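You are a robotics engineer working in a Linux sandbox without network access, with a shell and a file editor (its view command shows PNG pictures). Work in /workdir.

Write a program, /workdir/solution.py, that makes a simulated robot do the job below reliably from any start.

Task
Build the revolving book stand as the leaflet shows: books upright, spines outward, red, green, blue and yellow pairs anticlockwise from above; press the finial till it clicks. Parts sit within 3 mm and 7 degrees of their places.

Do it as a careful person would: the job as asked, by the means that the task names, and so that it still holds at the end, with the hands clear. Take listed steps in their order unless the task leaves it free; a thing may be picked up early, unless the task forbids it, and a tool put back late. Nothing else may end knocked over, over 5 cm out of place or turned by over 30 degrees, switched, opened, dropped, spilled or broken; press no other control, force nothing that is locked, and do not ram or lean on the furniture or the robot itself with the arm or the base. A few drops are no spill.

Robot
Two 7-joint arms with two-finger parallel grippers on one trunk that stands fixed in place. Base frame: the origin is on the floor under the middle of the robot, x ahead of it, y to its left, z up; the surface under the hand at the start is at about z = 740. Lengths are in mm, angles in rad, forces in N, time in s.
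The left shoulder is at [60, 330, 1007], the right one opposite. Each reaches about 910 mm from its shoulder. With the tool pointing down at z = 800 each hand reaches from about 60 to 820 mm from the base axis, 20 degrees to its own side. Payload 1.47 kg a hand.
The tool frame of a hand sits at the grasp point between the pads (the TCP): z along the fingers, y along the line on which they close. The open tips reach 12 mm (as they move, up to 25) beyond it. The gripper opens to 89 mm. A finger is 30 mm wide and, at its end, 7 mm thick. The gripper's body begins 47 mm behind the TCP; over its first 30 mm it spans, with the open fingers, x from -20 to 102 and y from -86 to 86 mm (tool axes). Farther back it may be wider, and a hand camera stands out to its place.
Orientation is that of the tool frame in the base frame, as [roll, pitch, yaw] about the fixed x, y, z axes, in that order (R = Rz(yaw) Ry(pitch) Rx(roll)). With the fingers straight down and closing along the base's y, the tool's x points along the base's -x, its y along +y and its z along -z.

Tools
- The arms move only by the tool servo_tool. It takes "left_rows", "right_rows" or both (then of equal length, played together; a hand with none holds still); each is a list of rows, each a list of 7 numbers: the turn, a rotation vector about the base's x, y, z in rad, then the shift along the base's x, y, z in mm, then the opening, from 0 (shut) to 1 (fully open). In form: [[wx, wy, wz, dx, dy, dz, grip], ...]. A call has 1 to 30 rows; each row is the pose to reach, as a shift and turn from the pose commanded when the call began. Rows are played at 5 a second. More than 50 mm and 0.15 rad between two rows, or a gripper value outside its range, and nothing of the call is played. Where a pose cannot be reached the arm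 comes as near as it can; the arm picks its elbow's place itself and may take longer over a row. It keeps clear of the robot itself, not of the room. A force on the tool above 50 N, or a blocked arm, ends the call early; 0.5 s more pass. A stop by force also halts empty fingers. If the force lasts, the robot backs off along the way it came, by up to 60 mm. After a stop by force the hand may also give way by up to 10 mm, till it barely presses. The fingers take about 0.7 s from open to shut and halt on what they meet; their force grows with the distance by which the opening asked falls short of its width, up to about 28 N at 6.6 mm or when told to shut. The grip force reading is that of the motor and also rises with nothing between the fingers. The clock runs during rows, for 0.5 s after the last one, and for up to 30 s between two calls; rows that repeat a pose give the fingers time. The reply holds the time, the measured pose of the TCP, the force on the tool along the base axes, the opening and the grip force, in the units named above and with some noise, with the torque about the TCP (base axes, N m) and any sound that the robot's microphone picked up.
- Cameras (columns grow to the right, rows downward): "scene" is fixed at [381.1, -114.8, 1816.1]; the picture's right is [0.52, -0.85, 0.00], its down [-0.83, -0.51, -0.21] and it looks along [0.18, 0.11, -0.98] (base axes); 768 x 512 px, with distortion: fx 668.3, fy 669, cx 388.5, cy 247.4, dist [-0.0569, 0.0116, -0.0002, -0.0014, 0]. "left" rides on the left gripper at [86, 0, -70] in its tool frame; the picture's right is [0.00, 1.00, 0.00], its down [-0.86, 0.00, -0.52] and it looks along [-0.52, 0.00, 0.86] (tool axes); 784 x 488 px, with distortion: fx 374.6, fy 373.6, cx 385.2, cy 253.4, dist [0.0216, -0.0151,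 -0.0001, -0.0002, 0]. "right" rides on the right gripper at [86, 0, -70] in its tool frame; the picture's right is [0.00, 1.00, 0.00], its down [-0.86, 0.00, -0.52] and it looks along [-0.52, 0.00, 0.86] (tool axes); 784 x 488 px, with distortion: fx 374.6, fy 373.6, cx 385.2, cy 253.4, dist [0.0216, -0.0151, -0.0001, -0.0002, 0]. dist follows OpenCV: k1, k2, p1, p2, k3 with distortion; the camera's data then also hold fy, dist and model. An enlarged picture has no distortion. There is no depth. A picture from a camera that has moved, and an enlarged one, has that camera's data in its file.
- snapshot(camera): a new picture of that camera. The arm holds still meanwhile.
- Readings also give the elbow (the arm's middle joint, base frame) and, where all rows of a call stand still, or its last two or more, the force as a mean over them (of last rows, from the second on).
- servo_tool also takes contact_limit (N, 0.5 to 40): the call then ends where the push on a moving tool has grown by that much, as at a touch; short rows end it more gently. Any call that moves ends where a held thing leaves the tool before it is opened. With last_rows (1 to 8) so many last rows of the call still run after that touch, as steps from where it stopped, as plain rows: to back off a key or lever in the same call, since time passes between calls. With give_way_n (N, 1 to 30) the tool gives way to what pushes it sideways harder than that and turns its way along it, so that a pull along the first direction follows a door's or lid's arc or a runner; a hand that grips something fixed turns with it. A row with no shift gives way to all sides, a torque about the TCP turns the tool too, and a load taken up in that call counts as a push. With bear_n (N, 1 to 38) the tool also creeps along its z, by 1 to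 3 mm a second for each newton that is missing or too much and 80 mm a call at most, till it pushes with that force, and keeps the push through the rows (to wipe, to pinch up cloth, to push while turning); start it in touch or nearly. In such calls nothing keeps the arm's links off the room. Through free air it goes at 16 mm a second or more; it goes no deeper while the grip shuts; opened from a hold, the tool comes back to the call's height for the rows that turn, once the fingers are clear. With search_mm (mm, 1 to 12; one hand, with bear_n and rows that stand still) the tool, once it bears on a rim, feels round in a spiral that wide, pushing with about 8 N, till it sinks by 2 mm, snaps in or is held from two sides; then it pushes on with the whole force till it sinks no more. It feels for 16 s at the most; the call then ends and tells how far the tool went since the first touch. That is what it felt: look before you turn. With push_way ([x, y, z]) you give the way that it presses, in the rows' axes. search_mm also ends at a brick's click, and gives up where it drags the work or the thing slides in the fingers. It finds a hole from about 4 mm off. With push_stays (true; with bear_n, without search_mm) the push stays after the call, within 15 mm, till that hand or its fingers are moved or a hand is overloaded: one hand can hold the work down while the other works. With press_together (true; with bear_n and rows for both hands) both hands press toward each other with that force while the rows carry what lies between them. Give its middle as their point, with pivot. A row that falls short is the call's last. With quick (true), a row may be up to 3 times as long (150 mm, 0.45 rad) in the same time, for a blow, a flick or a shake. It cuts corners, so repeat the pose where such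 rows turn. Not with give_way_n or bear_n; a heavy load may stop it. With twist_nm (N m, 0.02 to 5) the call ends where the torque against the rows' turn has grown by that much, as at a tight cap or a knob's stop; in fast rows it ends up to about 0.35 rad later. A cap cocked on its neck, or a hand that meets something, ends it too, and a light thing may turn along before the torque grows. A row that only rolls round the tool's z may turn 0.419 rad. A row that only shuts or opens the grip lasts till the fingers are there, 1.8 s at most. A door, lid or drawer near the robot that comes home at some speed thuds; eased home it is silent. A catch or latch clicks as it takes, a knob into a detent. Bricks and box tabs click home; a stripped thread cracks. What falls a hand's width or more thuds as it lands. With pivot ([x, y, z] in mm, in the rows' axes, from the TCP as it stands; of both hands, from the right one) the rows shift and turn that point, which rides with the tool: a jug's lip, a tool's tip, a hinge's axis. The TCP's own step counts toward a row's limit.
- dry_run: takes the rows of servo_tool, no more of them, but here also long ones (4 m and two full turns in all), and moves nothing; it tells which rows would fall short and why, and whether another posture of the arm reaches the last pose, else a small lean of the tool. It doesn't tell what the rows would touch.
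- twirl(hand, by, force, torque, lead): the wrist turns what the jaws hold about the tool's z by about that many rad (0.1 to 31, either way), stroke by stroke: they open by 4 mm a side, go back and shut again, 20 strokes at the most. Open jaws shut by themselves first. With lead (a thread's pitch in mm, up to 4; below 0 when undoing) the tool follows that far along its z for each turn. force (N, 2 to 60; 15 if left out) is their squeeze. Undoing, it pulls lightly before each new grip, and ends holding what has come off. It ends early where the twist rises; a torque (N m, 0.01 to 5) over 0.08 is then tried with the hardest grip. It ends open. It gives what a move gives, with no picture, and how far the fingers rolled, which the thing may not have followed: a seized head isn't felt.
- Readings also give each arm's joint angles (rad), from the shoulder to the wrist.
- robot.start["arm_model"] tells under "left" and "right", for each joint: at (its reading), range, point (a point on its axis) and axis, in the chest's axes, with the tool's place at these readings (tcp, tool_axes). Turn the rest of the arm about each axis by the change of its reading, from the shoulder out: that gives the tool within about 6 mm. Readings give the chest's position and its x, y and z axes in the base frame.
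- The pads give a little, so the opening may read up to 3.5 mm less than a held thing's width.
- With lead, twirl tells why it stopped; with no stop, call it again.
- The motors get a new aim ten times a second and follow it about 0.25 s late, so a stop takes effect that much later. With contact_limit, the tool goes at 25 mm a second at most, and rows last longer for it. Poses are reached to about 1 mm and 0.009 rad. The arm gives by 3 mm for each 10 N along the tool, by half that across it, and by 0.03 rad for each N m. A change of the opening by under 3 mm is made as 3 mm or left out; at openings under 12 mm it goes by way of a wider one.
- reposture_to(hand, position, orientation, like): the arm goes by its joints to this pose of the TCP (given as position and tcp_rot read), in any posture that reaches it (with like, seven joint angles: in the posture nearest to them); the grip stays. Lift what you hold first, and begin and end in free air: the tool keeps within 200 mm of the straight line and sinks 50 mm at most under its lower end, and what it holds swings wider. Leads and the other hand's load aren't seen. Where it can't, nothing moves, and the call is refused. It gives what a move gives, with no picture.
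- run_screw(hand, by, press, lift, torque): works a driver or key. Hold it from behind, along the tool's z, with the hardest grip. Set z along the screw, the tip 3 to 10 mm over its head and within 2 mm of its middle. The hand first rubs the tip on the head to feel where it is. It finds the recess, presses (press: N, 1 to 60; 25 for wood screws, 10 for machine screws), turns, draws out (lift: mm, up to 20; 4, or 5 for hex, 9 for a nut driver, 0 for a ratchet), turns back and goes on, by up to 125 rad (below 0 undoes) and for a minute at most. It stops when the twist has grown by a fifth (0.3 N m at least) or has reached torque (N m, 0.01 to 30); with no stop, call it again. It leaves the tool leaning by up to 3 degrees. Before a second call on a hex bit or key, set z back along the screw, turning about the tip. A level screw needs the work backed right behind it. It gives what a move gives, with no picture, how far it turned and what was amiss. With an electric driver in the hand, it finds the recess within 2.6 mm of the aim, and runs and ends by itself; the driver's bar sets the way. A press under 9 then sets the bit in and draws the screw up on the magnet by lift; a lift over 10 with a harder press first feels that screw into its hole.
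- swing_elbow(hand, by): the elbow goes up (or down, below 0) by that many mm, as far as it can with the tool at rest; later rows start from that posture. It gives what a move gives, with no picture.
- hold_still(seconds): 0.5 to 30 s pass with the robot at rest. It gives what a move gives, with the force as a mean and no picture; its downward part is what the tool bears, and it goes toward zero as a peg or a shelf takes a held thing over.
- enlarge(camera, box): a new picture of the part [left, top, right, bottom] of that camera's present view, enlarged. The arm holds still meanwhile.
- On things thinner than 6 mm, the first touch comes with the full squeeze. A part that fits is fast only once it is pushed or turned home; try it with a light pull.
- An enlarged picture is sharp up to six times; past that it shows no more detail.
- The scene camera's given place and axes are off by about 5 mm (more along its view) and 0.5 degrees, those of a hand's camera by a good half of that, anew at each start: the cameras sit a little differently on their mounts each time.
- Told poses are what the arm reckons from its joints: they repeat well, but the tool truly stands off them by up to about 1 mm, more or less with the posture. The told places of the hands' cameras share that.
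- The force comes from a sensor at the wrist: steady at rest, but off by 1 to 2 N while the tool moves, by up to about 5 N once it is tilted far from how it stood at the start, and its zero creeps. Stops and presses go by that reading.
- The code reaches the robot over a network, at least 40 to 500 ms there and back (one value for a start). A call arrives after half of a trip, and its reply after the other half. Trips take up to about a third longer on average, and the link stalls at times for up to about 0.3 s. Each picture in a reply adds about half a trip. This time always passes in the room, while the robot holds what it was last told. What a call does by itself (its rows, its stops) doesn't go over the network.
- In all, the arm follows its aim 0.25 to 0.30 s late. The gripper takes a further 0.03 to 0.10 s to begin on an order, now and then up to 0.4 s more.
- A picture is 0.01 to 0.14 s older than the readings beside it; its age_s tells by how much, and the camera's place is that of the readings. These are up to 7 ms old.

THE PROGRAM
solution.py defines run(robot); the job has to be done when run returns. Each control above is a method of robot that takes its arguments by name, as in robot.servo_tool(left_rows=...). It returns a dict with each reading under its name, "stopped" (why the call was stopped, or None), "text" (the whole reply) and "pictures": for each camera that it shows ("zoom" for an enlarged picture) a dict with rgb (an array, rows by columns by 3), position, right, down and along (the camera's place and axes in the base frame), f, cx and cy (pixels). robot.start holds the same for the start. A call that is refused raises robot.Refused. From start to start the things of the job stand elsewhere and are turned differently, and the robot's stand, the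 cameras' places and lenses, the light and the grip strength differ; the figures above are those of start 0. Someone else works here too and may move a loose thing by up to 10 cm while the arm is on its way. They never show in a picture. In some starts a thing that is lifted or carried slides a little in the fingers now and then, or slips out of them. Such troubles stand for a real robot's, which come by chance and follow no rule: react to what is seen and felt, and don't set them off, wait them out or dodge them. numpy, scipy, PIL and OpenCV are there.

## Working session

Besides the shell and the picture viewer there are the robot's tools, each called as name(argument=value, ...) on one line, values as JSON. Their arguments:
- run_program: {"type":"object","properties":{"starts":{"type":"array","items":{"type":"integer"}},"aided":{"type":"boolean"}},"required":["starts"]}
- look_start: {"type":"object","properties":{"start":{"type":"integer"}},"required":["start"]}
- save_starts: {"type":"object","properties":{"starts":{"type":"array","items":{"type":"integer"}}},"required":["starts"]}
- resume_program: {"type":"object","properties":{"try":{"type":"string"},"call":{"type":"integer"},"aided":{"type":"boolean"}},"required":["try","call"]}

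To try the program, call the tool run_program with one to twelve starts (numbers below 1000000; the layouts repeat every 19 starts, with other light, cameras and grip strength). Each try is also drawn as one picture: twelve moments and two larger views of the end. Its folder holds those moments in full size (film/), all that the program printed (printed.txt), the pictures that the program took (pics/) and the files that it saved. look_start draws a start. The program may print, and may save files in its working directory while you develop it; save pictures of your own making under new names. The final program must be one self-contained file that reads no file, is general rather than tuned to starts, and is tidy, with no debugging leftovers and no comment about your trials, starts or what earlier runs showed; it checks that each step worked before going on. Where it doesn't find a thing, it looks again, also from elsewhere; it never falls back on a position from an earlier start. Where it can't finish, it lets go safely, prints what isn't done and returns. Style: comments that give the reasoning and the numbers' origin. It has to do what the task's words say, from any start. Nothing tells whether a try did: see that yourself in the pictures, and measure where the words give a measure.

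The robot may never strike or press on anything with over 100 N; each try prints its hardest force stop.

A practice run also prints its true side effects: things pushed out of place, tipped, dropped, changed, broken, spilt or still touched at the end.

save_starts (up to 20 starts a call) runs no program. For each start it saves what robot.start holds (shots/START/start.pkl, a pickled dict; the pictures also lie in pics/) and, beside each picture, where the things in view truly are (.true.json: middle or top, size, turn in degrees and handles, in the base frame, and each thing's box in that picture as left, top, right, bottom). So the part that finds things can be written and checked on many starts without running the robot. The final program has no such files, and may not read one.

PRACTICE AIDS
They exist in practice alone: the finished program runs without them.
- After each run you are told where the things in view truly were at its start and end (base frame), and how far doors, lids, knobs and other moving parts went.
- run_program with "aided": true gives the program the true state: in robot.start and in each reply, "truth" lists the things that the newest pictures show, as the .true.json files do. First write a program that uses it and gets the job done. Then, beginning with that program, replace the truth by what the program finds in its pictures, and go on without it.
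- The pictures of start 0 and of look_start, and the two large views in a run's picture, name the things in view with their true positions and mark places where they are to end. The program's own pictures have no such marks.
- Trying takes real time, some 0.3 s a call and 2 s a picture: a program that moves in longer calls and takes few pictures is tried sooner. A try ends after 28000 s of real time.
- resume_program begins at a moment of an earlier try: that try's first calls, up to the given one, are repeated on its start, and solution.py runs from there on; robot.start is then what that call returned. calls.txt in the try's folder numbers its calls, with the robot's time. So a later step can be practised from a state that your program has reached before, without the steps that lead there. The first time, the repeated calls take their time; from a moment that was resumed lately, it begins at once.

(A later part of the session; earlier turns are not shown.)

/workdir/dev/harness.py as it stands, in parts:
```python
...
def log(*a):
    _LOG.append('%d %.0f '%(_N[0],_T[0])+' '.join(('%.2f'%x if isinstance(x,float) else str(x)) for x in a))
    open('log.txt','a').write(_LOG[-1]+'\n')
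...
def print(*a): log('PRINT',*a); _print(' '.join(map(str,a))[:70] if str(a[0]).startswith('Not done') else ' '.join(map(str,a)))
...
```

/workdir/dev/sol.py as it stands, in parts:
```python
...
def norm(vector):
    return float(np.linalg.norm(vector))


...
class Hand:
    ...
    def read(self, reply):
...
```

View /workdir/dev/a.png

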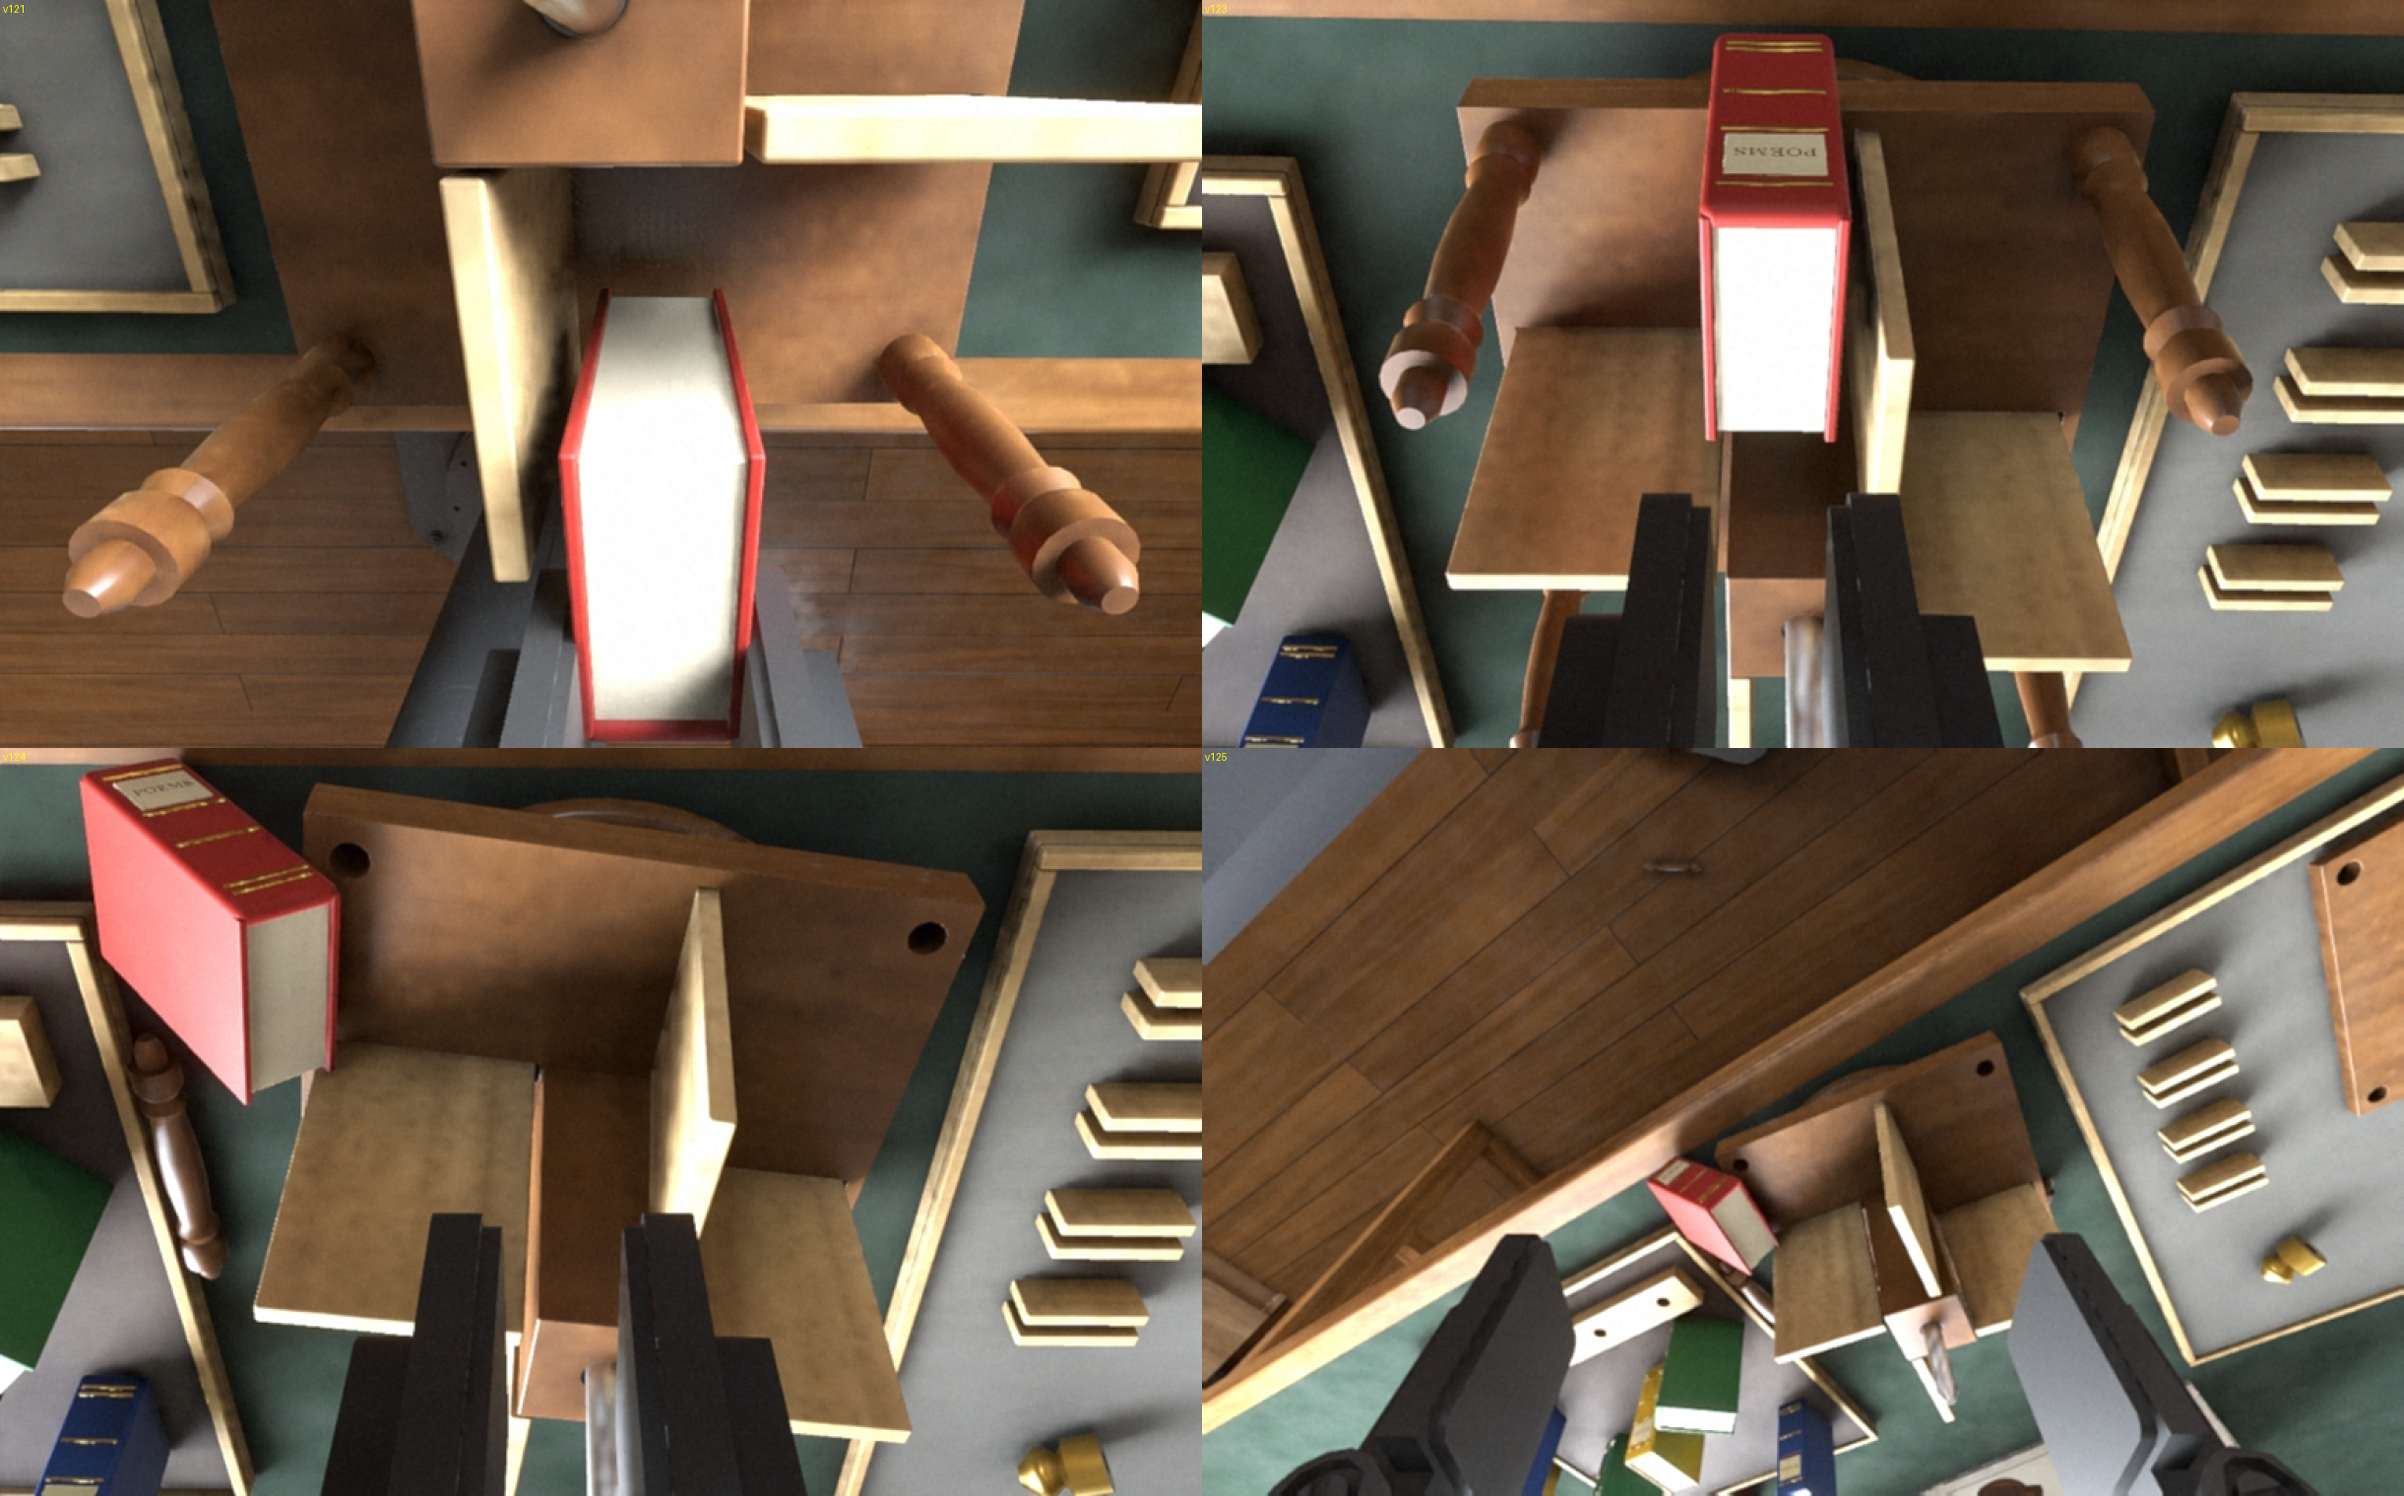

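```bash
cd /workdir && cat > dev/pushes.py <<'E'
import glob,re,sys,numpy as np
rows=[]
for d in sorted(glob.glob('runs/0[345]*_start*')):
    try: L=open(d+'/log.txt').read().splitlines()
    except: continue
    L=[re.sub(r'\s+',' ',l).replace('[ ','[') for l in L if ' fit#' not in l or 'lower deck' in l]
    for i,l in enumerate(L):
        if "'contact_limit', 6)" in l and ' r ser' in l:
            F=np.array(eval(re.search(r'F (\[.*?\])',l).group(1)))
            pre=next((x for x in L[i::-1] if 'SEE_BOOK' in x),'')
            post=next((x for x in L[i:i+8] if 'SEE_BOOK' in x or 'PRINT' in x),'')
            dk=next((x for x in L[i:i+8] if 'lower deck' in x),'')
            thud=any('thud' in x for x in L[i:i+4])
            F0=np.array(eval(re.search(r'F (\[.*?\])',L[i-1]).group(1))) if ' F ' in L[i-1] else 0
            o=re.search(r' o ([\d.]+)',l).group(1)
            rows.append((np.linalg.norm(F-F0),d[5:],l.split()[0],F,o,'TOUCH' if 'stopped' in l else '',thud,pre.split('SEE_BOOK')[-1][:34],post.split(' ',2)[-1][:60],dk.split('step')[-1]))
print(len(rows)); f=np.array([r[0] for r in rows]); print(np.histogram(f,[0,.5,1,1.5,2,3,4,6,10,99]))
for r in sorted(rows,key=lambda r:-r[0])[:22]: print(round(r[0],1),*r[1:])
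print()
for r in rows:
    if r[6] or 'PRINT' in r[8]: print(round(r[0],1),*r[1:])
E
python3 dev/pushes.py
```

```text
1129
(array([798, 314,  14,   2,   0,   0,   1,   0,   0]), array([ 0. ,  0.5,  1. ,  1.5,  2. ,  3. ,  4. ,  6. , 10. , 99. ]))
4.5 055_start203 440 [-3.9 -0.9  1.1] 12.80  True  [22.44 -0.22 0.12] yaw -0.32 lean PRINT red book 1, attempt 1: the red book does not stand on   [0.37 -0.21 0.03] [-0.03 0.06 -8.6 ]
1.8 054_start188 890 [ 0.8 -1.1  1.2] 70.00  False  [-0.67 0.22 0.08] yaw -0.13 lean   
1.6 047_start167 756 [-1.  -0.2  1.3] 70.50  False  [-0.28 0.37 -0.02] yaw 0.07 lean   
1.4 031_start112 667 [ 0.3 -0.8  0.7] 50.00  False  [0.51 0.06 -0.03] yaw -0.73 lean   
1.2 041_start157 385 [-0.5 -0.3  1.4] 12.90 TOUCH False   
1.2 038_start132 591 [0.6 0.3 0.1] 12.10  False  [22.4 0.29 -0.03] yaw -0.10 lean  SEE_BOOK [-0.34 0.08 -0.06] yaw 0.10 lean [0.31 0. ]  [-0.35 -0.23 -0.04] [0.01 0.04 0.17]
1.2 041_start154 698 [ 0.  -0.2 -0.2] 24.10 TOUCH False  [-0.15 -0.37 0.07] yaw -0.08 lean  
1.2 031_start112 662 [ 0.6  0.1 -0.5] 50.00  False  [0.51 0.06 -0.03] yaw -0.73 lean   
1.2 041_start156 531 [-0.4  0.3  1.5] 24.00 TOUCH False  [-0.32 0.19 -0.06] yaw -0.15 lean  
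1.2 055_start198 537 [ 0.2 -0.3  0.7] 12.00  False  [23.3 1.01 0. ] yaw -0.76 lean [- SEE_BOOK [0.13 0.62 0.01] yaw -0.20 lean [-0.19 0.16]  [-0.18 0.27 -0.08] [-0.07 0.05 0.04]
1.1 031_start122 662 [-0.1  0.2  0.4] 24.00 TOUCH False  [-0.21 0.63 -0.18] yaw -0.37 lean  
1.1 054_start188 893 [-0.3 -0.2  3.1] 70.00  False  [-0.67 0.22 0.08] yaw -0.13 lean   
1.1 040_start139 801 [-0.1  0.   0.8] 24.10 TOUCH False  [-0.4 0.08 -0.09] yaw -0.30 lean   
1.0 041_start157 651 [0.6 0.6 1.1] 11.80  False  [23.2 0.89 -0.14] yaw -0.39 lean  SEE_BOOK [-0.05 0.27 -0. ] yaw -0.27 lean [-0.23 0.25]  [-0.01 0.04 0.01] [-0.01 -0.06 0.41]
1.0 052_start179 742 [0.5 0.9 0.1] 11.90  False  [23.01 -1.12 -0.05] yaw 0.47 lean SEE_BOOK [11.43 -0.59 0.07] yaw 0.32 lean [0.27 -0.12]  [0.16 0.11 0.07] [-0.04 -0.15 -0.02]
1.0 054_start195 460 [-0.5 -0.3  0.6] 12.20  False  [22.26 -0.2 -0.09] yaw -0.68 lean SEE_BOOK [-0.85 0.07 -0.07] yaw 0.20 lean [0.24 0.08]  [0.33 0.07 -0.33] [0.01 0.14 0.02]
1.0 034_start124 546 [-0.2 -0.2 -1.1] 50.00  False  [-0.22 0.11 -0.02] yaw -0.28 lean  
1.0 047_start172 414 [ 0.2 -0.2  0.4] 12.20  False  [11.42 -0.29 0.07] yaw -0.24 lean SEE_BOOK [-0.34 0.22 0.05] yaw -0.11 lean [0.07 -0.09]  [0.55 -0.08 0.06] [0.04 0.18 -0.01]
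0.9 047_start162 480 [ 0.8 -0.6 -0.7] 12.10  False  [22.89 0.61 -0.03] yaw -0.16 lean SEE_BOOK [-0.06 0.63 -0.02] yaw -0.60 lean [0.33 0.07]  [-0.01 0.52 0.03] [0.05 0.04 0.16]
0.9 052_start177 771 [0.1 0.5 0.7] 12.00  False  [11.47 -0.42 0.13] yaw -0.07 lean SEE_BOOK [0.12 -0.44 0.09] yaw -0.14 lean [-0.14 -0.21]  [0.22 -0.08 0.02] [0.01 0.04 0.03]
0.9 055_start208 693 [-0.4 -0.2 -1.1] 12.00  False  [21.84 0.25 -0.18] yaw -0.61 lean SEE_BOOK [-0.43 0.12 -0.22] yaw -0.31 lean [0.18 0.2 ]  [-0.07 -0.03 0.17] [-0.05 -0.03 0.31]
0.9 038_start132 553 [-0.1 -0.6  0. ] 12.10  False  [22.24 0.29 -0.02] yaw -0.17 lean SEE_BOOK [-0. 0.75 -0.17] yaw -0.33 lean [0.12 0.17]  [0.47 0.21 0.17] [0.04 -0.16 0.38]

4.5 055_start203 440 [-3.9 -0.9  1.1] 12.80  True  [22.44 -0.22 0.12] yaw -0.32 lean PRINT red book 1, attempt 1: the red book does not stand on   [0.37 -0.21 0.03] [-0.03 0.06 -8.6 ]
```

```bash
cd /workdir && grep -n "BOOK_SEATS\|BOOK_OUT\|CORE\|^BOOK\b" src/1*.py | head -20; grep -n -B6 -A12 "^BOOK_SEATS" src/12_shapes.py; sed -n 438,443p runs/055_start203/calls.txt | cut -c1-400; cat runs/055_start203/printed.txt | cut -c1-160
```

```text
src/12_shapes.py:138:BOOK = Shape("book", "white", [
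438 640.5 s servo_tool
439 644.6 s servo_tool
440 647.2 s servo_tool
441 648.3 s servo_tool
442 649.8 s servo_tool
443 650.0 s enlarge
red book 1, attempt 1: the red book does not stand on the deck
red book 1, attempt 2: the fingers met something on their way to the post
red book 1, attempt 3: the post is not where it was seen
red book 1, attempt 4: the post is not where it was seen
red book 1, attempt 5: the post is not where it was seen
red book 1, attempt 6: the post is not where it was seen
red book 1, attempt 7: the fingers met something on their way to the post
red book 1, attempt 8: the post is not where it was seen
red book 1, attempt 9: the fingers met something on their way to the post
checking the posts, attempt 1: the fingers met something on their way to the post
checking the posts, attempt 2: the fingers met something on their way to the post
checking the posts, attempt 3: the fingers met something on their way to the post
checking the posts, attempt 4: the post slipped out of the fingers
checking the posts, attempt 5: the right arm was stopped: stopped in row 3 (right hand): the held thing left the tool; the commanded pose is now the measured on
checking the posts, attempt 6: the post does not sit in its place
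checking the posts, attempt 7: no post is in sight
checking the posts, attempt 8: no post is in sight
checking the posts, attempt 9: no post is in sight
checking the posts, attempt 10: no post is in sight
checking the posts, attempt 11: no post is in sight
checking the posts, attempt 12: no post is in sight
Not done: checking the posts, checking yellow book 2, checking yellow 
```

```bash
cd /workdir && cat src/30_bench.py
```

```text
# ---------------------------------------------------------------------------------------------
# The workbench: what stands where, and taking things up.
# ---------------------------------------------------------------------------------------------

# Where the TCP goes (x, y, heading) for the pictures that cover each arm's half of the table.
LOOKOUTS = {"left": [(330, 290, -0.4), (400, 20, 0.3), (580, 130, 0.0), (520, 330, -1.5)],
            "right": [(330, -480, 0.4), (330, -200, -0.3), (600, -250, 0.0), (530, -520, 1.5)]}
FINDERS = {FOOT: find_foot, LOWER_DECK: find_lower_deck, TOP_DECK: find_top_deck, PARTITION: find_partitions,
           RING: find_ring, FINIAL: find_finial, BOOK: find_books, POST: find_posts}
PARTS_OF = {"left": list(FINDERS)[:6], "right": list(FINDERS)[6:]}
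KIT = ([(shape, None) for shape in [FOOT, RING, LOWER_DECK, TOP_DECK, FINIAL] + [PARTITION, POST] * 4]
       + [(BOOK, cover) for cover in PAIRS * 2])
# The support of a fit from which a thing counts as seen, and the least that will do with other signs.
SEEN, FAINT = 0.45, 0.27
# Places on the lower deck, whose four sides are alike. The books' places come from fitting the
# leaflet's drawings: spines flush with the partition's end.
SIDES = [upright([0, 0, 0], side * PI / 2) for side in range(4)]
PARTITION_SEATS = [side @ upright([*SLOT_AT, PLATE - SLOT_DEPTH]) for side in SIDES]
POST_SEATS = [side @ upright([HOLE_AT, HOLE_AT, PLATE - PIN_DEPTH]) for side in SIDES]
BOOK_SEATS = [[side @ upright([44.8, y, PLATE]) for y in (7.7, 39.6)] for side in SIDES]


def times_seen(thing, views):
    return sum(view.sees(thing.cloud).mean() for view in views)


def spot_lower_deck(views, table):
    """Until a camera's mount is known its views disagree by up to 10 mm, so each is asked alone."""
    plan, spread = Plan(views, table.boards, table.area), np.array([4, 4, 3, 0.01, 0.01, 0.04])
    fits = [best_fit(LOWER_DECK, pose, [view], spread) for _, pose in find_lower_deck(plan)
            for view in views if times_seen(Thing(LOWER_DECK, pose), [view]) > 0.7]
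    if not fits:
        raise Trouble("no lower deck is in sight")
    return Thing(LOWER_DECK, max(fits, key=lambda fit: fit.support).pose)


class Bench:
    def __init__(self, robot):
        self.robot, self.left, self.right = robot, Hand(robot, "left"), Hand(robot, "right")
        self.loose, self.built = [], []
        self.overviews = {"left": [], "right": []}
        self.table = None
        self.deck = None                    # the uppermost deck that is on the spindle
        self.working = self.trying = None   # the arm at work, and the pose it is going for
        # Within one step: where a lost part may well be, poses that failed, places that proved empty.
        self.hints, self.tried, self.doubted = [], [], []

    @property
    def spindle(self):
        hubs = [self.deck] if self.deck else self.loose_ones(FOOT)
        return at_height(hubs[0].pose.p, TABLE) if hubs else np.zeros(3)

    def loose_ones(self, shape, cover=None):
        return [thing for thing in self.loose if thing.shape is shape and cover in (None, thing.cover)]

    def built_at(self, shape, seat):
        return [thing for thing in self.built if thing.shape is shape and norm(thing.seat.p - seat.p) < 12]

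    def others(self, *things):
        return [other for other in self.loose + self.built if other not in things]

    def obstacles(self, *ignored):
        return np.vstack([thing.cloud for thing in self.others(*ignored) + self.table.fixtures])

    def missing(self):
        return list((Counter(KIT) - Counter((thing.shape, thing.cover) for thing in self.others())).elements())

    def highest(self, points):
        """The top of these points, of a tray, and of any missing part, which may stand anywhere."""
        return max([TRAY, *points[:, 2], *(TRAY + shape.size[2] for shape, _ in self.missing())])

    def lacks(self, hand):
        return any(shape in PARTS_OF[hand.side] for shape, _ in self.missing())

    def use(self, hand):
        """Only one arm works at a time; the other waits at its own side of the table."""
        if self.working not in (None, hand):
            self.park(self.working)
        self.working = hand

    def park(self, hand):
        hand.travel(tool_pose([300, 570 * hand.sign, 1060], 0.0))

    # ----- Looking -----

    def fit(self, thing, views, shift, rise, lean, yaw, guess=None):
        """Fits a thing whose place, height, lean and yaw are known to about these amounts."""
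        guess = thing.at(guess or thing.pose)
        spread = np.sqrt(np.square([[shift, shift, rise], [lean, lean, yaw]]) @ guess.pose.R ** 2).ravel()
        spread[5] *= not isinstance(thing.shape, Turned)
        if thing.shape is PARTITION and lean < 0.02 and guess.stands:
            spread[4] = 0.004    # it stands on its whole length, so it leans only sideways
        near = [other for other in self.others(thing, self.working.thing) if norm(other.middle - guess.middle) < 170]
        return best_fit(thing.shape, guess.pose, views, spread, thing.shape.middle, near)

    def recognise(self, thing, views, doubt=3.0, fallen=False):
        """Fits a thing that is known to within `doubt` mm and returns the support."""
        guesses, lean, yaw = [thing.pose], 0.015 if thing.shape in (POST, PARTITION) else 0.004, 0.015 * doubt
        if fallen or norm(thing.slant) > 0.03:
            lean = yaw = 0.1 if fallen else yaw
        if thing.shape is FINIAL and not fallen:
            # It is too small to tell from afar which way round it lies.
            floor = at_height(thing.middle, thing.bottom)
            guesses, yaw = guesses + [upright(floor)] + [lying_finial(floor, k * PI / 3) for k in range(6)], 0.35
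        fit = max((self.fit(thing, views, doubt, 3, lean, yaw, guess) for guess in guesses), key=lambda f: f.support)
        if fit.support > FAINT:
            thing.pose = fit.pose
            thing.simplify()
        return fit.support

    def rest(self, thing, eye):
        """Pictures tell lean and distance least well, so a thing that is nearly level at nearly the
        height of a known surface is put there, along the line of sight. A post that does not lie
        leans in its rack, or in the mouth of its hole."""
        leans, level = thing.shape is POST and thing.pose.R[2, 2] > 0.7, norm(thing.slant) < 0.035
        if level and not leans:
            thing.turn_by(thing.slant)
        floors = [TABLE] * (not self.table.in_tray(thing.middle)) + [TRAY + 2 * leans, DECK_SEAT + PLATE - 3.5 * leans]
        above, way = min(thing.bottom - floors, key=abs), thing.middle - eye
        if abs(above) < (8 if level else 4):
            thing.pose = thing.pose.shifted(-above * way / way[2])

    def read_book(self, book, views):
        """Tells a book's cover, turns its pose the right way round and up, and returns the support.
        Glare can wash a cover out, so what is known of the book holds unless the views gainsay it."""
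        screens, lean, ways = self.others(book), 0.004 if norm(book.slant) < 0.03 else 0.03, []
        trust = 0.08 if book.cover else 0
        book.cover = cover_of(book, views, screens)
        if not book.cover:
            return 0.0
        for way, bonus in ((book.at(book.pose), trust), (book.at(book.pose @ BOOK_REVERSED), 0)):
            if label_is_low(way, views, screens):
                way.turn_by([PI, 0, 0])
            fit = self.fit(book, views, 1.5, 2, lean, 0.03, way.pose)
            ways.append((fit.support + 0.3 * spine_evidence(book.at(fit.pose), views, screens) + bonus, fit))
        fit = max(ways, key=lambda pair: pair[0])[1]
        book.pose = fit.pose
        return fit.support

    def take_stock(self, views, shapes, fallen=False):
        """Looks for the missing things of these shapes: places that fit by colour, then by outline."""
        for shape in shapes:
            wanted = [cover for kind, cover in self.missing() if kind is shape]
            if not wanted:
                continue
            plan = Plan(views, self.others() + self.table.boards, self.table.area)
            trials = [(score, pose, False) for score, pose in FINDERS[shape](plan)]
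            trials += [(0.55, hint.pose, False) for hint in self.hints + self.table.racked if hint.shape is shape]
            for cover in set(wanted) if fallen else []:
                known = self.others() + self.table.fixtures
                rivals = {other for _, other in self.missing()} - {cover, None}
                poses = find_fallen(Thing(shape, Pose(), cover), views, known, rivals, self.table.area)
                if shape is POST:
                    poses += find_lying_posts(Plan(views, known, self.table.area))
                    poses += find_covered_posts(views, known, self.table.area, self.spindle)
                trials += [(score, pose, True) for score, pose in poses]
            rated = []
            for score, pose, anyhow in trials:
                thing = Thing(shape, pose)
                if not self.taken(thing):
                    support = self.recognise(thing, views, 3, anyhow)
                    if shape is BOOK and anyhow and support > FAINT:
                        support = self.read_book(thing, views)
                        support -= cloth_evidence(thing, views, self.others()) if thing.cover == "blue" else 0
                    # One view alone is easily fooled, as by a tray's rim seen end on.
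                    score += support - 0.3 * max(1.8 - times_seen(thing, views), 0)
                    score -= 0.15 * sum(norm(place - thing.middle) < 10 for place in self.doubted)
                    if support > FAINT and score > 1.0:
                        rated.append((score, thing))
            found = []
            for _, thing in sorted(rated, key=lambda pair: -pair[0]):
                if len(found) < len(wanted) and not self.taken(thing) and self.possible(thing):
                    found.append(thing)
                    self.loose.append(thing)
            for book in found if shape is BOOK else []:
                self.read_book(book, views)
                if not book.cover or sum(thing.cover == book.cover for thing in self.others()) > 2:
                    self.loose.remove(book)

    def taken(self, thing):
        """Whether a supposed thing is only a known one over again, or a drawing on the leaflet."""
        return (any(distances(thing.middle[None], board.cloud)[0] < 8 for board in self.table.boards)
                or any(norm(thing.middle - other.middle) < 20 and FOOT not in (other.shape, thing.shape)
                       for other in self.others()))

    def possible(self, thing):
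        """Whether a thing can truly be there: not sunk into the table or into another part."""
        cloud = thing.cloud
        sunk = sum((gaps_to(cloud, other.pose, other.shape.boxes) == 0).mean() for other in self.others(thing))
        return thing.bottom > TABLE - 7 and (thing.stands or thing.shape not in BROAD) and sunk < 0.15

    def restock(self, views, things, shapes, fallen):
        """Checks that these things are still where they were, and looks for those that are not."""
        for thing in things:
            if self.recognise(thing, views) < SEEN:
                self.loose.remove(thing)
        self.take_stock(views, shapes, fallen)

    def survey(self, hand, attempt=0):
        """Looks over an arm's half of the table, on later attempts from other places."""
        self.use(hand)
        aside = turn_z(2.4 * attempt)[:, 1] * 50 * (attempt > 1)
        views = []
        for x, y, heading in LOOKOUTS[hand.side]:
            lookout = tool_pose(aside + [x, y, 1070], heading, CAMERA_TILT)
            if not views and not self.overviews[hand.side]:
                hand.straighten(lookout)
            hand.travel(lookout, opening=0)
            views.append(hand.look())
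        hand.balance = np.median([view.felt_balance() for view in views], axis=0)
        self.overviews[hand.side] = views
        self.review(hand, attempt > 0)

    def review(self, hand, fallen=False):
        """Lists what an arm's overviews show: its own parts, or after a mishap any that are missing."""
        self.table = Table(self.overviews["left"] + self.overviews["right"])
        own = PARTS_OF[hand.side]
        self.restock(self.overviews[hand.side], [thing for thing in self.loose if thing.shape in own],
                     FINDERS if fallen else own, fallen)

    def look_round(self, hand, place, attempt=0):
        """Looks at a place from four sides, and finds out afresh what lies there."""
        views, points = [], self.obstacles()
        headings = np.array([-2.3, -0.77, 0.77, 2.3]) + 0.45 * np.sin(2.4 * attempt)
        for heading in hand.bearing(place) + headings * (1 if hand.wrist() < 0 else -1):
            # The place shows between the open fingers, which hide only the far corners.
            tool = tool_pose(at_height(place, 960) + 40 * turn_z(heading)[:, 0], heading)
            with suppress(OutOfReach):
                self.view_from(hand, points, tool, FULL_OPENING)
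            views.append(hand.look())
        if self.deck and norm((self.spindle - place)[:2]) < 220:
            if self.see_stand(views) and self.deck.shape is LOWER_DECK:
                self.see_posts(views)
        self.restock(views, [thing for thing in self.loose if norm((thing.middle - place)[:2]) < 140], FINDERS, True)

    def see_stand(self, views):
        """Measures the deck, which turns freely on its ring, with all that is on it; True if seen."""
        def likeness(pose):
            parts = [thing.at(pose @ thing.seat) for thing in self.built if thing.seat]
            return sum(np.r_[0, view.shows(part.colours[-1], part.cloud[part.cloud[:, 2] > TOP_SEAT - 35])].mean()
                       + Fit(part.shape, part.pose, [view], np.zeros(6)).support for part in parts for view in views)

        fit = self.fit(self.deck, views, 0.8, 0.5, 0.004, 0.04)
        pose = fit.pose
        if fit.support < 0.6:
            fit = max((self.fit(self.deck, views, 3, 0.5, 0.004, 0.08, self.deck.pose @ upright([0, 0, 0], yaw))
                       for yaw in np.arange(-0.7, 0.71, 0.14)), key=lambda fit: fit.support)
            # The deck looks the same after a quarter turn, but what stands on it does not.
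            pose = max((fit.pose @ upright([0, 0, 0], k * PI / 2) for k in range(4)),
                       key=lambda pose: likeness(pose) - 0.3 * pose.angle_to(self.deck.pose))
        if fit.support < SEEN:
            return False
        self.deck.pose = pose
        for thing in self.built:
            if thing.seat:
                thing.pose = pose @ thing.seat
        return True

    def see_deck(self, hand):
        view = hand.look(self.deck.cloud)
        if not self.see_stand([view]):
            raise Trouble("the stand is not where it was")
        return view

    def see_posts(self, views):
        """A falling part can make a post jump in its hole and keel over. One with under half the usual
< truncated lines 267-343 >
...      for first in (True, False):
            self.choose(hand, thing, grasps)
            outward = np.arctan2(*(thing.middle - self.spindle)[1::-1]) + len(self.tried)
            grasp = self.trying or Grasp(tool_pose(thing.middle, outward), 30, 40)
            tool = tool_pose(at_height(grasp([0, 0, 20]), thing.top + 45), heading_of(grasp))
            if first:
                self.view_from(hand, points, hand.beside(tool, 45).shifted(35 * UP), grasp.opening)
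            else:
                while clearance(points, tool, grasp.opening) < 15:
                    tool = tool.shifted(5 * UP)
                hand.travel(tool, opening=grasp.opening)
            view, cover = hand.look(np.vstack([thing.cloud + 6 * first, thing.cloud - 6 * first])), thing.cover
            support = self.recognise(thing, [view], 3 if first else 1.5)
            if first and cover and support > FAINT:
                support = self.read_book(thing, [view])
            if support < SEEN or thing.cover != cover:
                raise self.lost(thing)
            eyes.append(view.camera.p)
            lines.append(thing.middle - view.camera.p)
        share = np.linalg.lstsq(np.c_[lines[0], -lines[1]], eyes[1] - eyes[0], rcond=None)[0][1]
        thing.pose = thing.pose.shifted((share - 1) * lines[1])
        self.rest(thing, eyes[1])
        if not self.possible(thing):
            raise self.lost(thing)
        if hand.room(points, grasp, grasp.opening) < 5:
            view = hand.look()
            for other in self.others(thing, *self.built):
                if norm(other.middle - thing.middle) < 80 and self.recognise(other, [view], 1.5) > SEEN:
                    self.rest(other, view.camera.p)

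    def pick(self, hand, thing):
        """Takes a thing by the chosen grasp and lifts it clear of its rack or neighbours."""
        grasp, way = self.trying, self.trying.way
        ready = grasp.shifted(way / way[2] * (hand.aim.p[2] - 12 - grasp.p[2]))
        if hand.aim.angle_to(ready) > 0.2:
            ready = grasp.shifted(way / way[2] * (thing.top + 10 - lowest(grasp, finger_boxes(grasp.opening))))
            hand.travel(hand.lifted(ready), opening=grasp.opening)
            blocked = hand.feel(ready, 25, 5)
        else:
            blocked = hand.go(ready, opening=grasp.opening)
        idle = hand.force, hand.twist
        if blocked or (hand.feel(grasp, 25, 5) and (hand.pose.p - grasp.p) @ way > 2.5):
            raise Trouble(f"the fingers met something on their way to the {thing}")
        hand.set_opening(0)
        if not grasp.width - 3.5 < hand.opening < (grasp.opening if grasp.askew else grasp.width + 3.5):
            hand.set_opening(grasp.opening)
            raise Trouble(f"the fingers missed the {thing}")
        # The pads square the thing to the line on which they close, and centre it.
        closing = hand.pose.R[:, 1]
        thing.turn_by(np.cross(grasp.R[:, 1], closing) @ thing.pose.R)
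        if thing.shape in SAME_UPSIDE_DOWN and thing.pose.R[:, 2] @ grasp.R[:, 2] > 0:
            thing.turn_by([0, PI, 0])
        hand.thing, hand.grasp, self.trying = thing, grasp, None
        hand.hold(thing.pose.shifted(closing * ((hand.pose.p - thing.middle) @ closing)))
        thing.home = thing.pose
        self.hints.append(thing.at(thing.home))
        self.trace_load(hand)
        under = self.covered(thing)
        if len(under):
            out = min((side.R[:, 0] * (78 - (under @ side.R[:, 0]).min()) for side in SIDES), key=norm)
            hand.feel(hand.aim.shifted(self.deck.pose.R @ out + UP), 25, 5)
        hand.draw_out(way, *idle)

    def take(self, user, thing, grasps=work_grasps):
        """Takes a thing by one of `grasps`, after moving it or standing it up if none has room."""
        for _ in range(5):
            hand = self.fetcher(user, thing)
            self.use(hand)
            if self.hemmed_in(hand, thing, grasps) and self.slide_stand(hand, thing):
                continue
            self.sight(hand, thing, grasps)
            ready = self.choose(hand, thing, grasps)
            if not self.trying:
                self.make_room(hand, thing)
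                continue
            self.pick(hand, thing)
            if ready and hand is user:
                return
            self.set_aside(hand)
            if thing.shape is BOOK and thing.home.R[2, 2] < 0.85:
                # Its label may have been out of sight while it lay.
                hand.travel(thing.pose @ tool_pose([90, 0, 200], 0.0) if thing.stands else hand.aim)
                self.read_book(thing, [hand.look(thing.cloud)])
        raise Trouble(f"the {thing} cannot be got ready")

    def make_room(self, hand, thing):
        """Puts aside a loose part that hems a thing in: one that frees it, or else the nearest.
        A post stays in its rack, as it cannot stand elsewhere."""
        def can_take(part, *without):
            return bool(self.rate_grasps(hand, any_grasps(part), self.obstacles(part, *without)))
        near = [other for other in self.others(thing, *self.built) if norm(other.middle - thing.middle) < 130
                and not (other.shape in (FOOT, POST) and other.stands) and can_take(other)]
        if not near:
            self.tried = []
            raise Trouble(f"there is no room for the fingers round the {thing}")
        self.take(hand, max(near, key=lambda other: (can_take(thing, other), -norm(other.middle - thing.middle))),
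                  any_grasps)
        self.set_aside(hand)

    def covered(self, thing):
        """Those points of a thing that are under the lower deck, in the deck's axes."""
        if not self.deck:
            return []
        points = self.deck.pose.inverse()(thing.cloud)
        return points[(abs(points[:, :2]) < 76).all(1) & (thing.cloud[:, 2] < DECK_SEAT)]

    def hemmed_in(self, hand, thing, grasps):
        """Whether a thing lies so close by the stand that there is no safe grasp. A post that is pinched
        askew swings round, and would lever at the foot."""
        if not self.deck or thing.bottom > DECK_SEAT or distances(self.spindle[None], thing.cloud)[0] > 115:
            return False
        self.choose(hand, thing, grasps)
        grasp, self.trying = self.trying, None
        return not grasp or (grasp.askew and thing.shape is POST)

    def slide_stand(self, hand, thing):
        """Slides the stand away from a part that has fallen too close to it; False if there is no better site.
        The stand is above the payload, so the hand takes only half its weight, by rising 2.5 mm against
        the arm's give. It moves along the closing line, so that the pads keep the spindle upright."""
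        foot = self.built[0]
        places, bare = self.spots(foot)
        moves, now = distances(places, self.spindle[None]), norm((thing.middle - self.spindle)[:2])
        gain = (np.minimum(distances(places, thing.middle[None]), 170) - now - 0.2 * moves
                - 2 * self.awkwardness(places, foot)) * (bare > 78) * (moves < 100)
        if gain.max() < 15:
            return False
        way = places[gain.argmax()] - self.spindle
        heading = hand.bearing(self.spindle) + wrap(np.arctan2(-way[0], way[1]) - hand.bearing(self.spindle), PI)
        hand.travel(tool_pose(at_height(self.spindle, 980), heading), opening=30)
        self.see_deck(hand)
        grasp = tool_pose(at_height(self.spindle, self.deck.top + 2 + tip_reach(8)), heading)
        if hand.feel(grasp, 25, 4):
            raise Trouble("the fingers met something on their way to the spindle")
        hand.set_opening(0)
        hand.go(grasp.shifted(UP * 2.5), speed=5)
        hand.feel(hand.aim.shifted(way), 15, 16)
        hand.go(hand.aim.shifted(-UP * 2.5), speed=5)
        for part in self.built:
            part.pose = part.pose.shifted(at_height(hand.pose.p - grasp.p, 0))
        hand.set_opening(30)
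        hand.rise(CROSSING + 30)
        self.see_deck(hand)
        return True

    def fetcher(self, user, thing):
        """The other arm brings over what lies at the end of this one's reach, if only it can."""
        nearer = self.left if thing.middle[1] > 0 else self.right
        if nearer is not user and norm((thing.middle - SHOULDER[user.side])[:2]) > 600:
            points, kinds = self.obstacles(thing), (any_grasps(thing), askew_grasps(thing, self.spindle))
            for grasps, hand in itertools.product(kinds, (user, nearer)):
                if any(grasp.find_way(points) for _, grasp in self.rate_grasps(hand, grasps, points)):
                    return hand
        return user

    def fit_load(self, hand, shape, view, shift, swing, guess=None):
        """Fits the load, which may have shifted along and swung about the tool's axes by so much."""
        spread = (np.array([shift, swing]) @ abs(hand.held.R)).ravel()
        return best_fit(shape, guess or hand.thing.pose, [view], spread, hand.held.inverse()(PADS))

    def trace_load(self, hand):
        """Notes where the load's crosswise edges show before it is lifted, to tell a slide by."""
        shape, view = hand.thing.shape, hand.look(hand.thing.cloud)
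        fit = self.fit_load(hand, shape, view, [0.4, 0.5, 0.4], [0.005] * 3)
        if fit.support > SEEN:
            hand.hold(fit.pose)
        seen = Edges(shape, hand.thing.pose, view)
        for edges in (seen.traced(), np.c_[seen.points, seen.directions]):
            hand.trace = Shape(shape.name, None, [edges[abs(edges[:, 3:] @ hand.held.R[1]) > 0.6]], [], shape.boxes)
            if len(hand.trace.edges) > 12:
                break

    def see_load(self, hand):
        """Measures how the load sits now. Edges abound, so a slide is believed only if it explains
        three further samples, and any other shift, as from a knock, only if it explains eight."""
        view, slides, rated = hand.look(hand.thing.cloud), np.arange(1.2, 18, 0.3), []
        evidence = np.array([Edges(hand.trace, hand.slid(by), view).evidence() for by in slides])
        evidence *= evidence == ndimage.maximum_filter1d(evidence, 7)
        for doubt, by, play in [(0, 0, 0.2), (8, 0, 2.5),
                                *[(3 + 0.1 * by, by, 0.2 + 0.06 * by) for by in slides[evidence.argsort()[-3:]]]]:
            fit = self.fit_load(hand, hand.trace, view, [play, 0, play], [0, play / 70, 0], hand.slid(by))
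            rated.append((fit.edges[0].evidence() - doubt - 0.3 * fit.stretch, fit.pose))
        hand.hold(max(rated, key=lambda pair: pair[0])[1])
        if hand.thing.shape is TOP_DECK:
            # Held by its round boss, it can twist as well; its outline is plain enough for a free fit.
            fit = self.fit_load(hand, TOP_DECK, view, [0.5, 0.5, 1], [0.01, 0.01, 0.1])
        else:
            fit = self.fit_load(hand, hand.thing.shape, view, [0, 0.4, 0], [0.005, 0, 0.005])
        if fit.support < FAINT:
            raise Trouble(f"the {hand.thing} does not sit in the fingers as it should")
        hand.hold(fit.pose)

    def put(self, hand, z, limit):
        """Lowers the load till it rests; True if that is at the height `z`. One that seems to stop
        short may only have slid down in the fingers."""
        hand.lower(z, limit)
        if hand.thing.pose.p[2] > z + 2.5:
            self.see_load(hand)
        return hand.thing.pose.p[2] < z + 3

    def set_down(self, hand, goal, level=CROSSING):
        """Carries the load over a level, and lets go once it rests. A heavy load that slides in the
        fingers feels like a touch, so an early touch counts only if it comes again at the same height."""
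        thing, height = hand.thing, np.inf
        hand.travel(hand.lifted(hand.holding_at(goal), level), level=level)
        if not hand.feel(hand.holding_at(goal.shifted(UP * 24)), 25, 6):
            hand.settle(goal.shifted(UP * 22))
        while goal.p[2] + 3 < thing.pose.p[2] < height - 2:
            height = thing.pose.p[2]
            hand.lower(goal.p[2], 3)
        hand.release()
        hand.go(hand.aim.shifted(UP * 30), speed=60)
        hand.rise()

    def spots(self, foot=None):
        """Places on the table, and how much bare felt there is round each, or would be without the foot."""
        places, bare = self.table.spots(self.spindle, 0 if not foot else 110 if self.deck else 75)
        stand = [foot, *self.built] if foot else []
        return places, np.minimum(bare, distances(places, self.obstacles(self.working.thing, *stand)))

    def awkwardness(self, places, foot):
        """By how many mm sites for the stand are too near to something tall, or too far for the arms to
        reach all round it."""
        points = self.obstacles(foot, *self.built)
        return (np.maximum(135 - distances(places, points[points[:, 2] > DECK_SEAT + 8]), 0)
                + np.maximum(distances(places, SHOULDER["left"][None]) - 610, 0)
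                + np.maximum(distances(places, SHOULDER["right"][None]) - 540, 0))

    def set_aside(self, hand):
        """Puts the load on a roomy spot, away from the stand to be, turned so that the arm that
        builds it in can take it."""
        thing, (places, bare) = hand.thing, self.spots()
        user = self.left if thing.shape in PARTS_OF["left"] else self.right
        points = np.vstack([self.obstacles(thing)] + [TOP_DECK.cloud + at_height(self.spindle, z)
                                                      for z in np.linspace(DECK_SEAT, TOP_SEAT, 3)])
        lack = (3 * np.maximum(thing.shape.size.max() / 2 + 20 - bare, 0)
                + np.maximum(200 - distances(places, self.spindle[None]), 0)
                + np.maximum(90 - distances(places, points[points[:, 2] > DECK_SEAT + 8]), 0)
                + np.maximum(abs(distances(places, SHOULDER[user.side][None]) - 470) - 160, 0)
                + np.maximum(distances(places, SHOULDER[hand.side][None]) - 680, 0)
                + 0.02 * distances(places, thing.middle[None]))
        rated = []
        for _ in range(6):
            place, least = places[lack.argmin()], lack.min()
            lack[distances(places, place[None]) < 60] = 999
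            for heading in np.arange(12) * PI / 6:
                tool = tool_pose(place, heading, hand.grasp.set_tilt)
                there = thing.at(tool @ hand.held)
                tool = tool.shifted(place - at_height(there.middle, there.bottom))
                there = thing.at(tool @ hand.held)
                there.simplify()
                room = hand.room(points, tool, hand.grasp.opening)
                later = self.rate_grasps(user, work_grasps(there), points)
                rated.append((room + 20 * min(room, 4) - hand.strain(tool) - 0.5 * least - 20 * self.failures(tool, 60)
                              + (later[0][0] if later else -15), tool))
        self.trying = hand.best_of(rated, 25)
        self.set_down(hand, self.trying @ hand.held)
        thing.simplify()
        self.rest(thing, thing.middle + UP)
```

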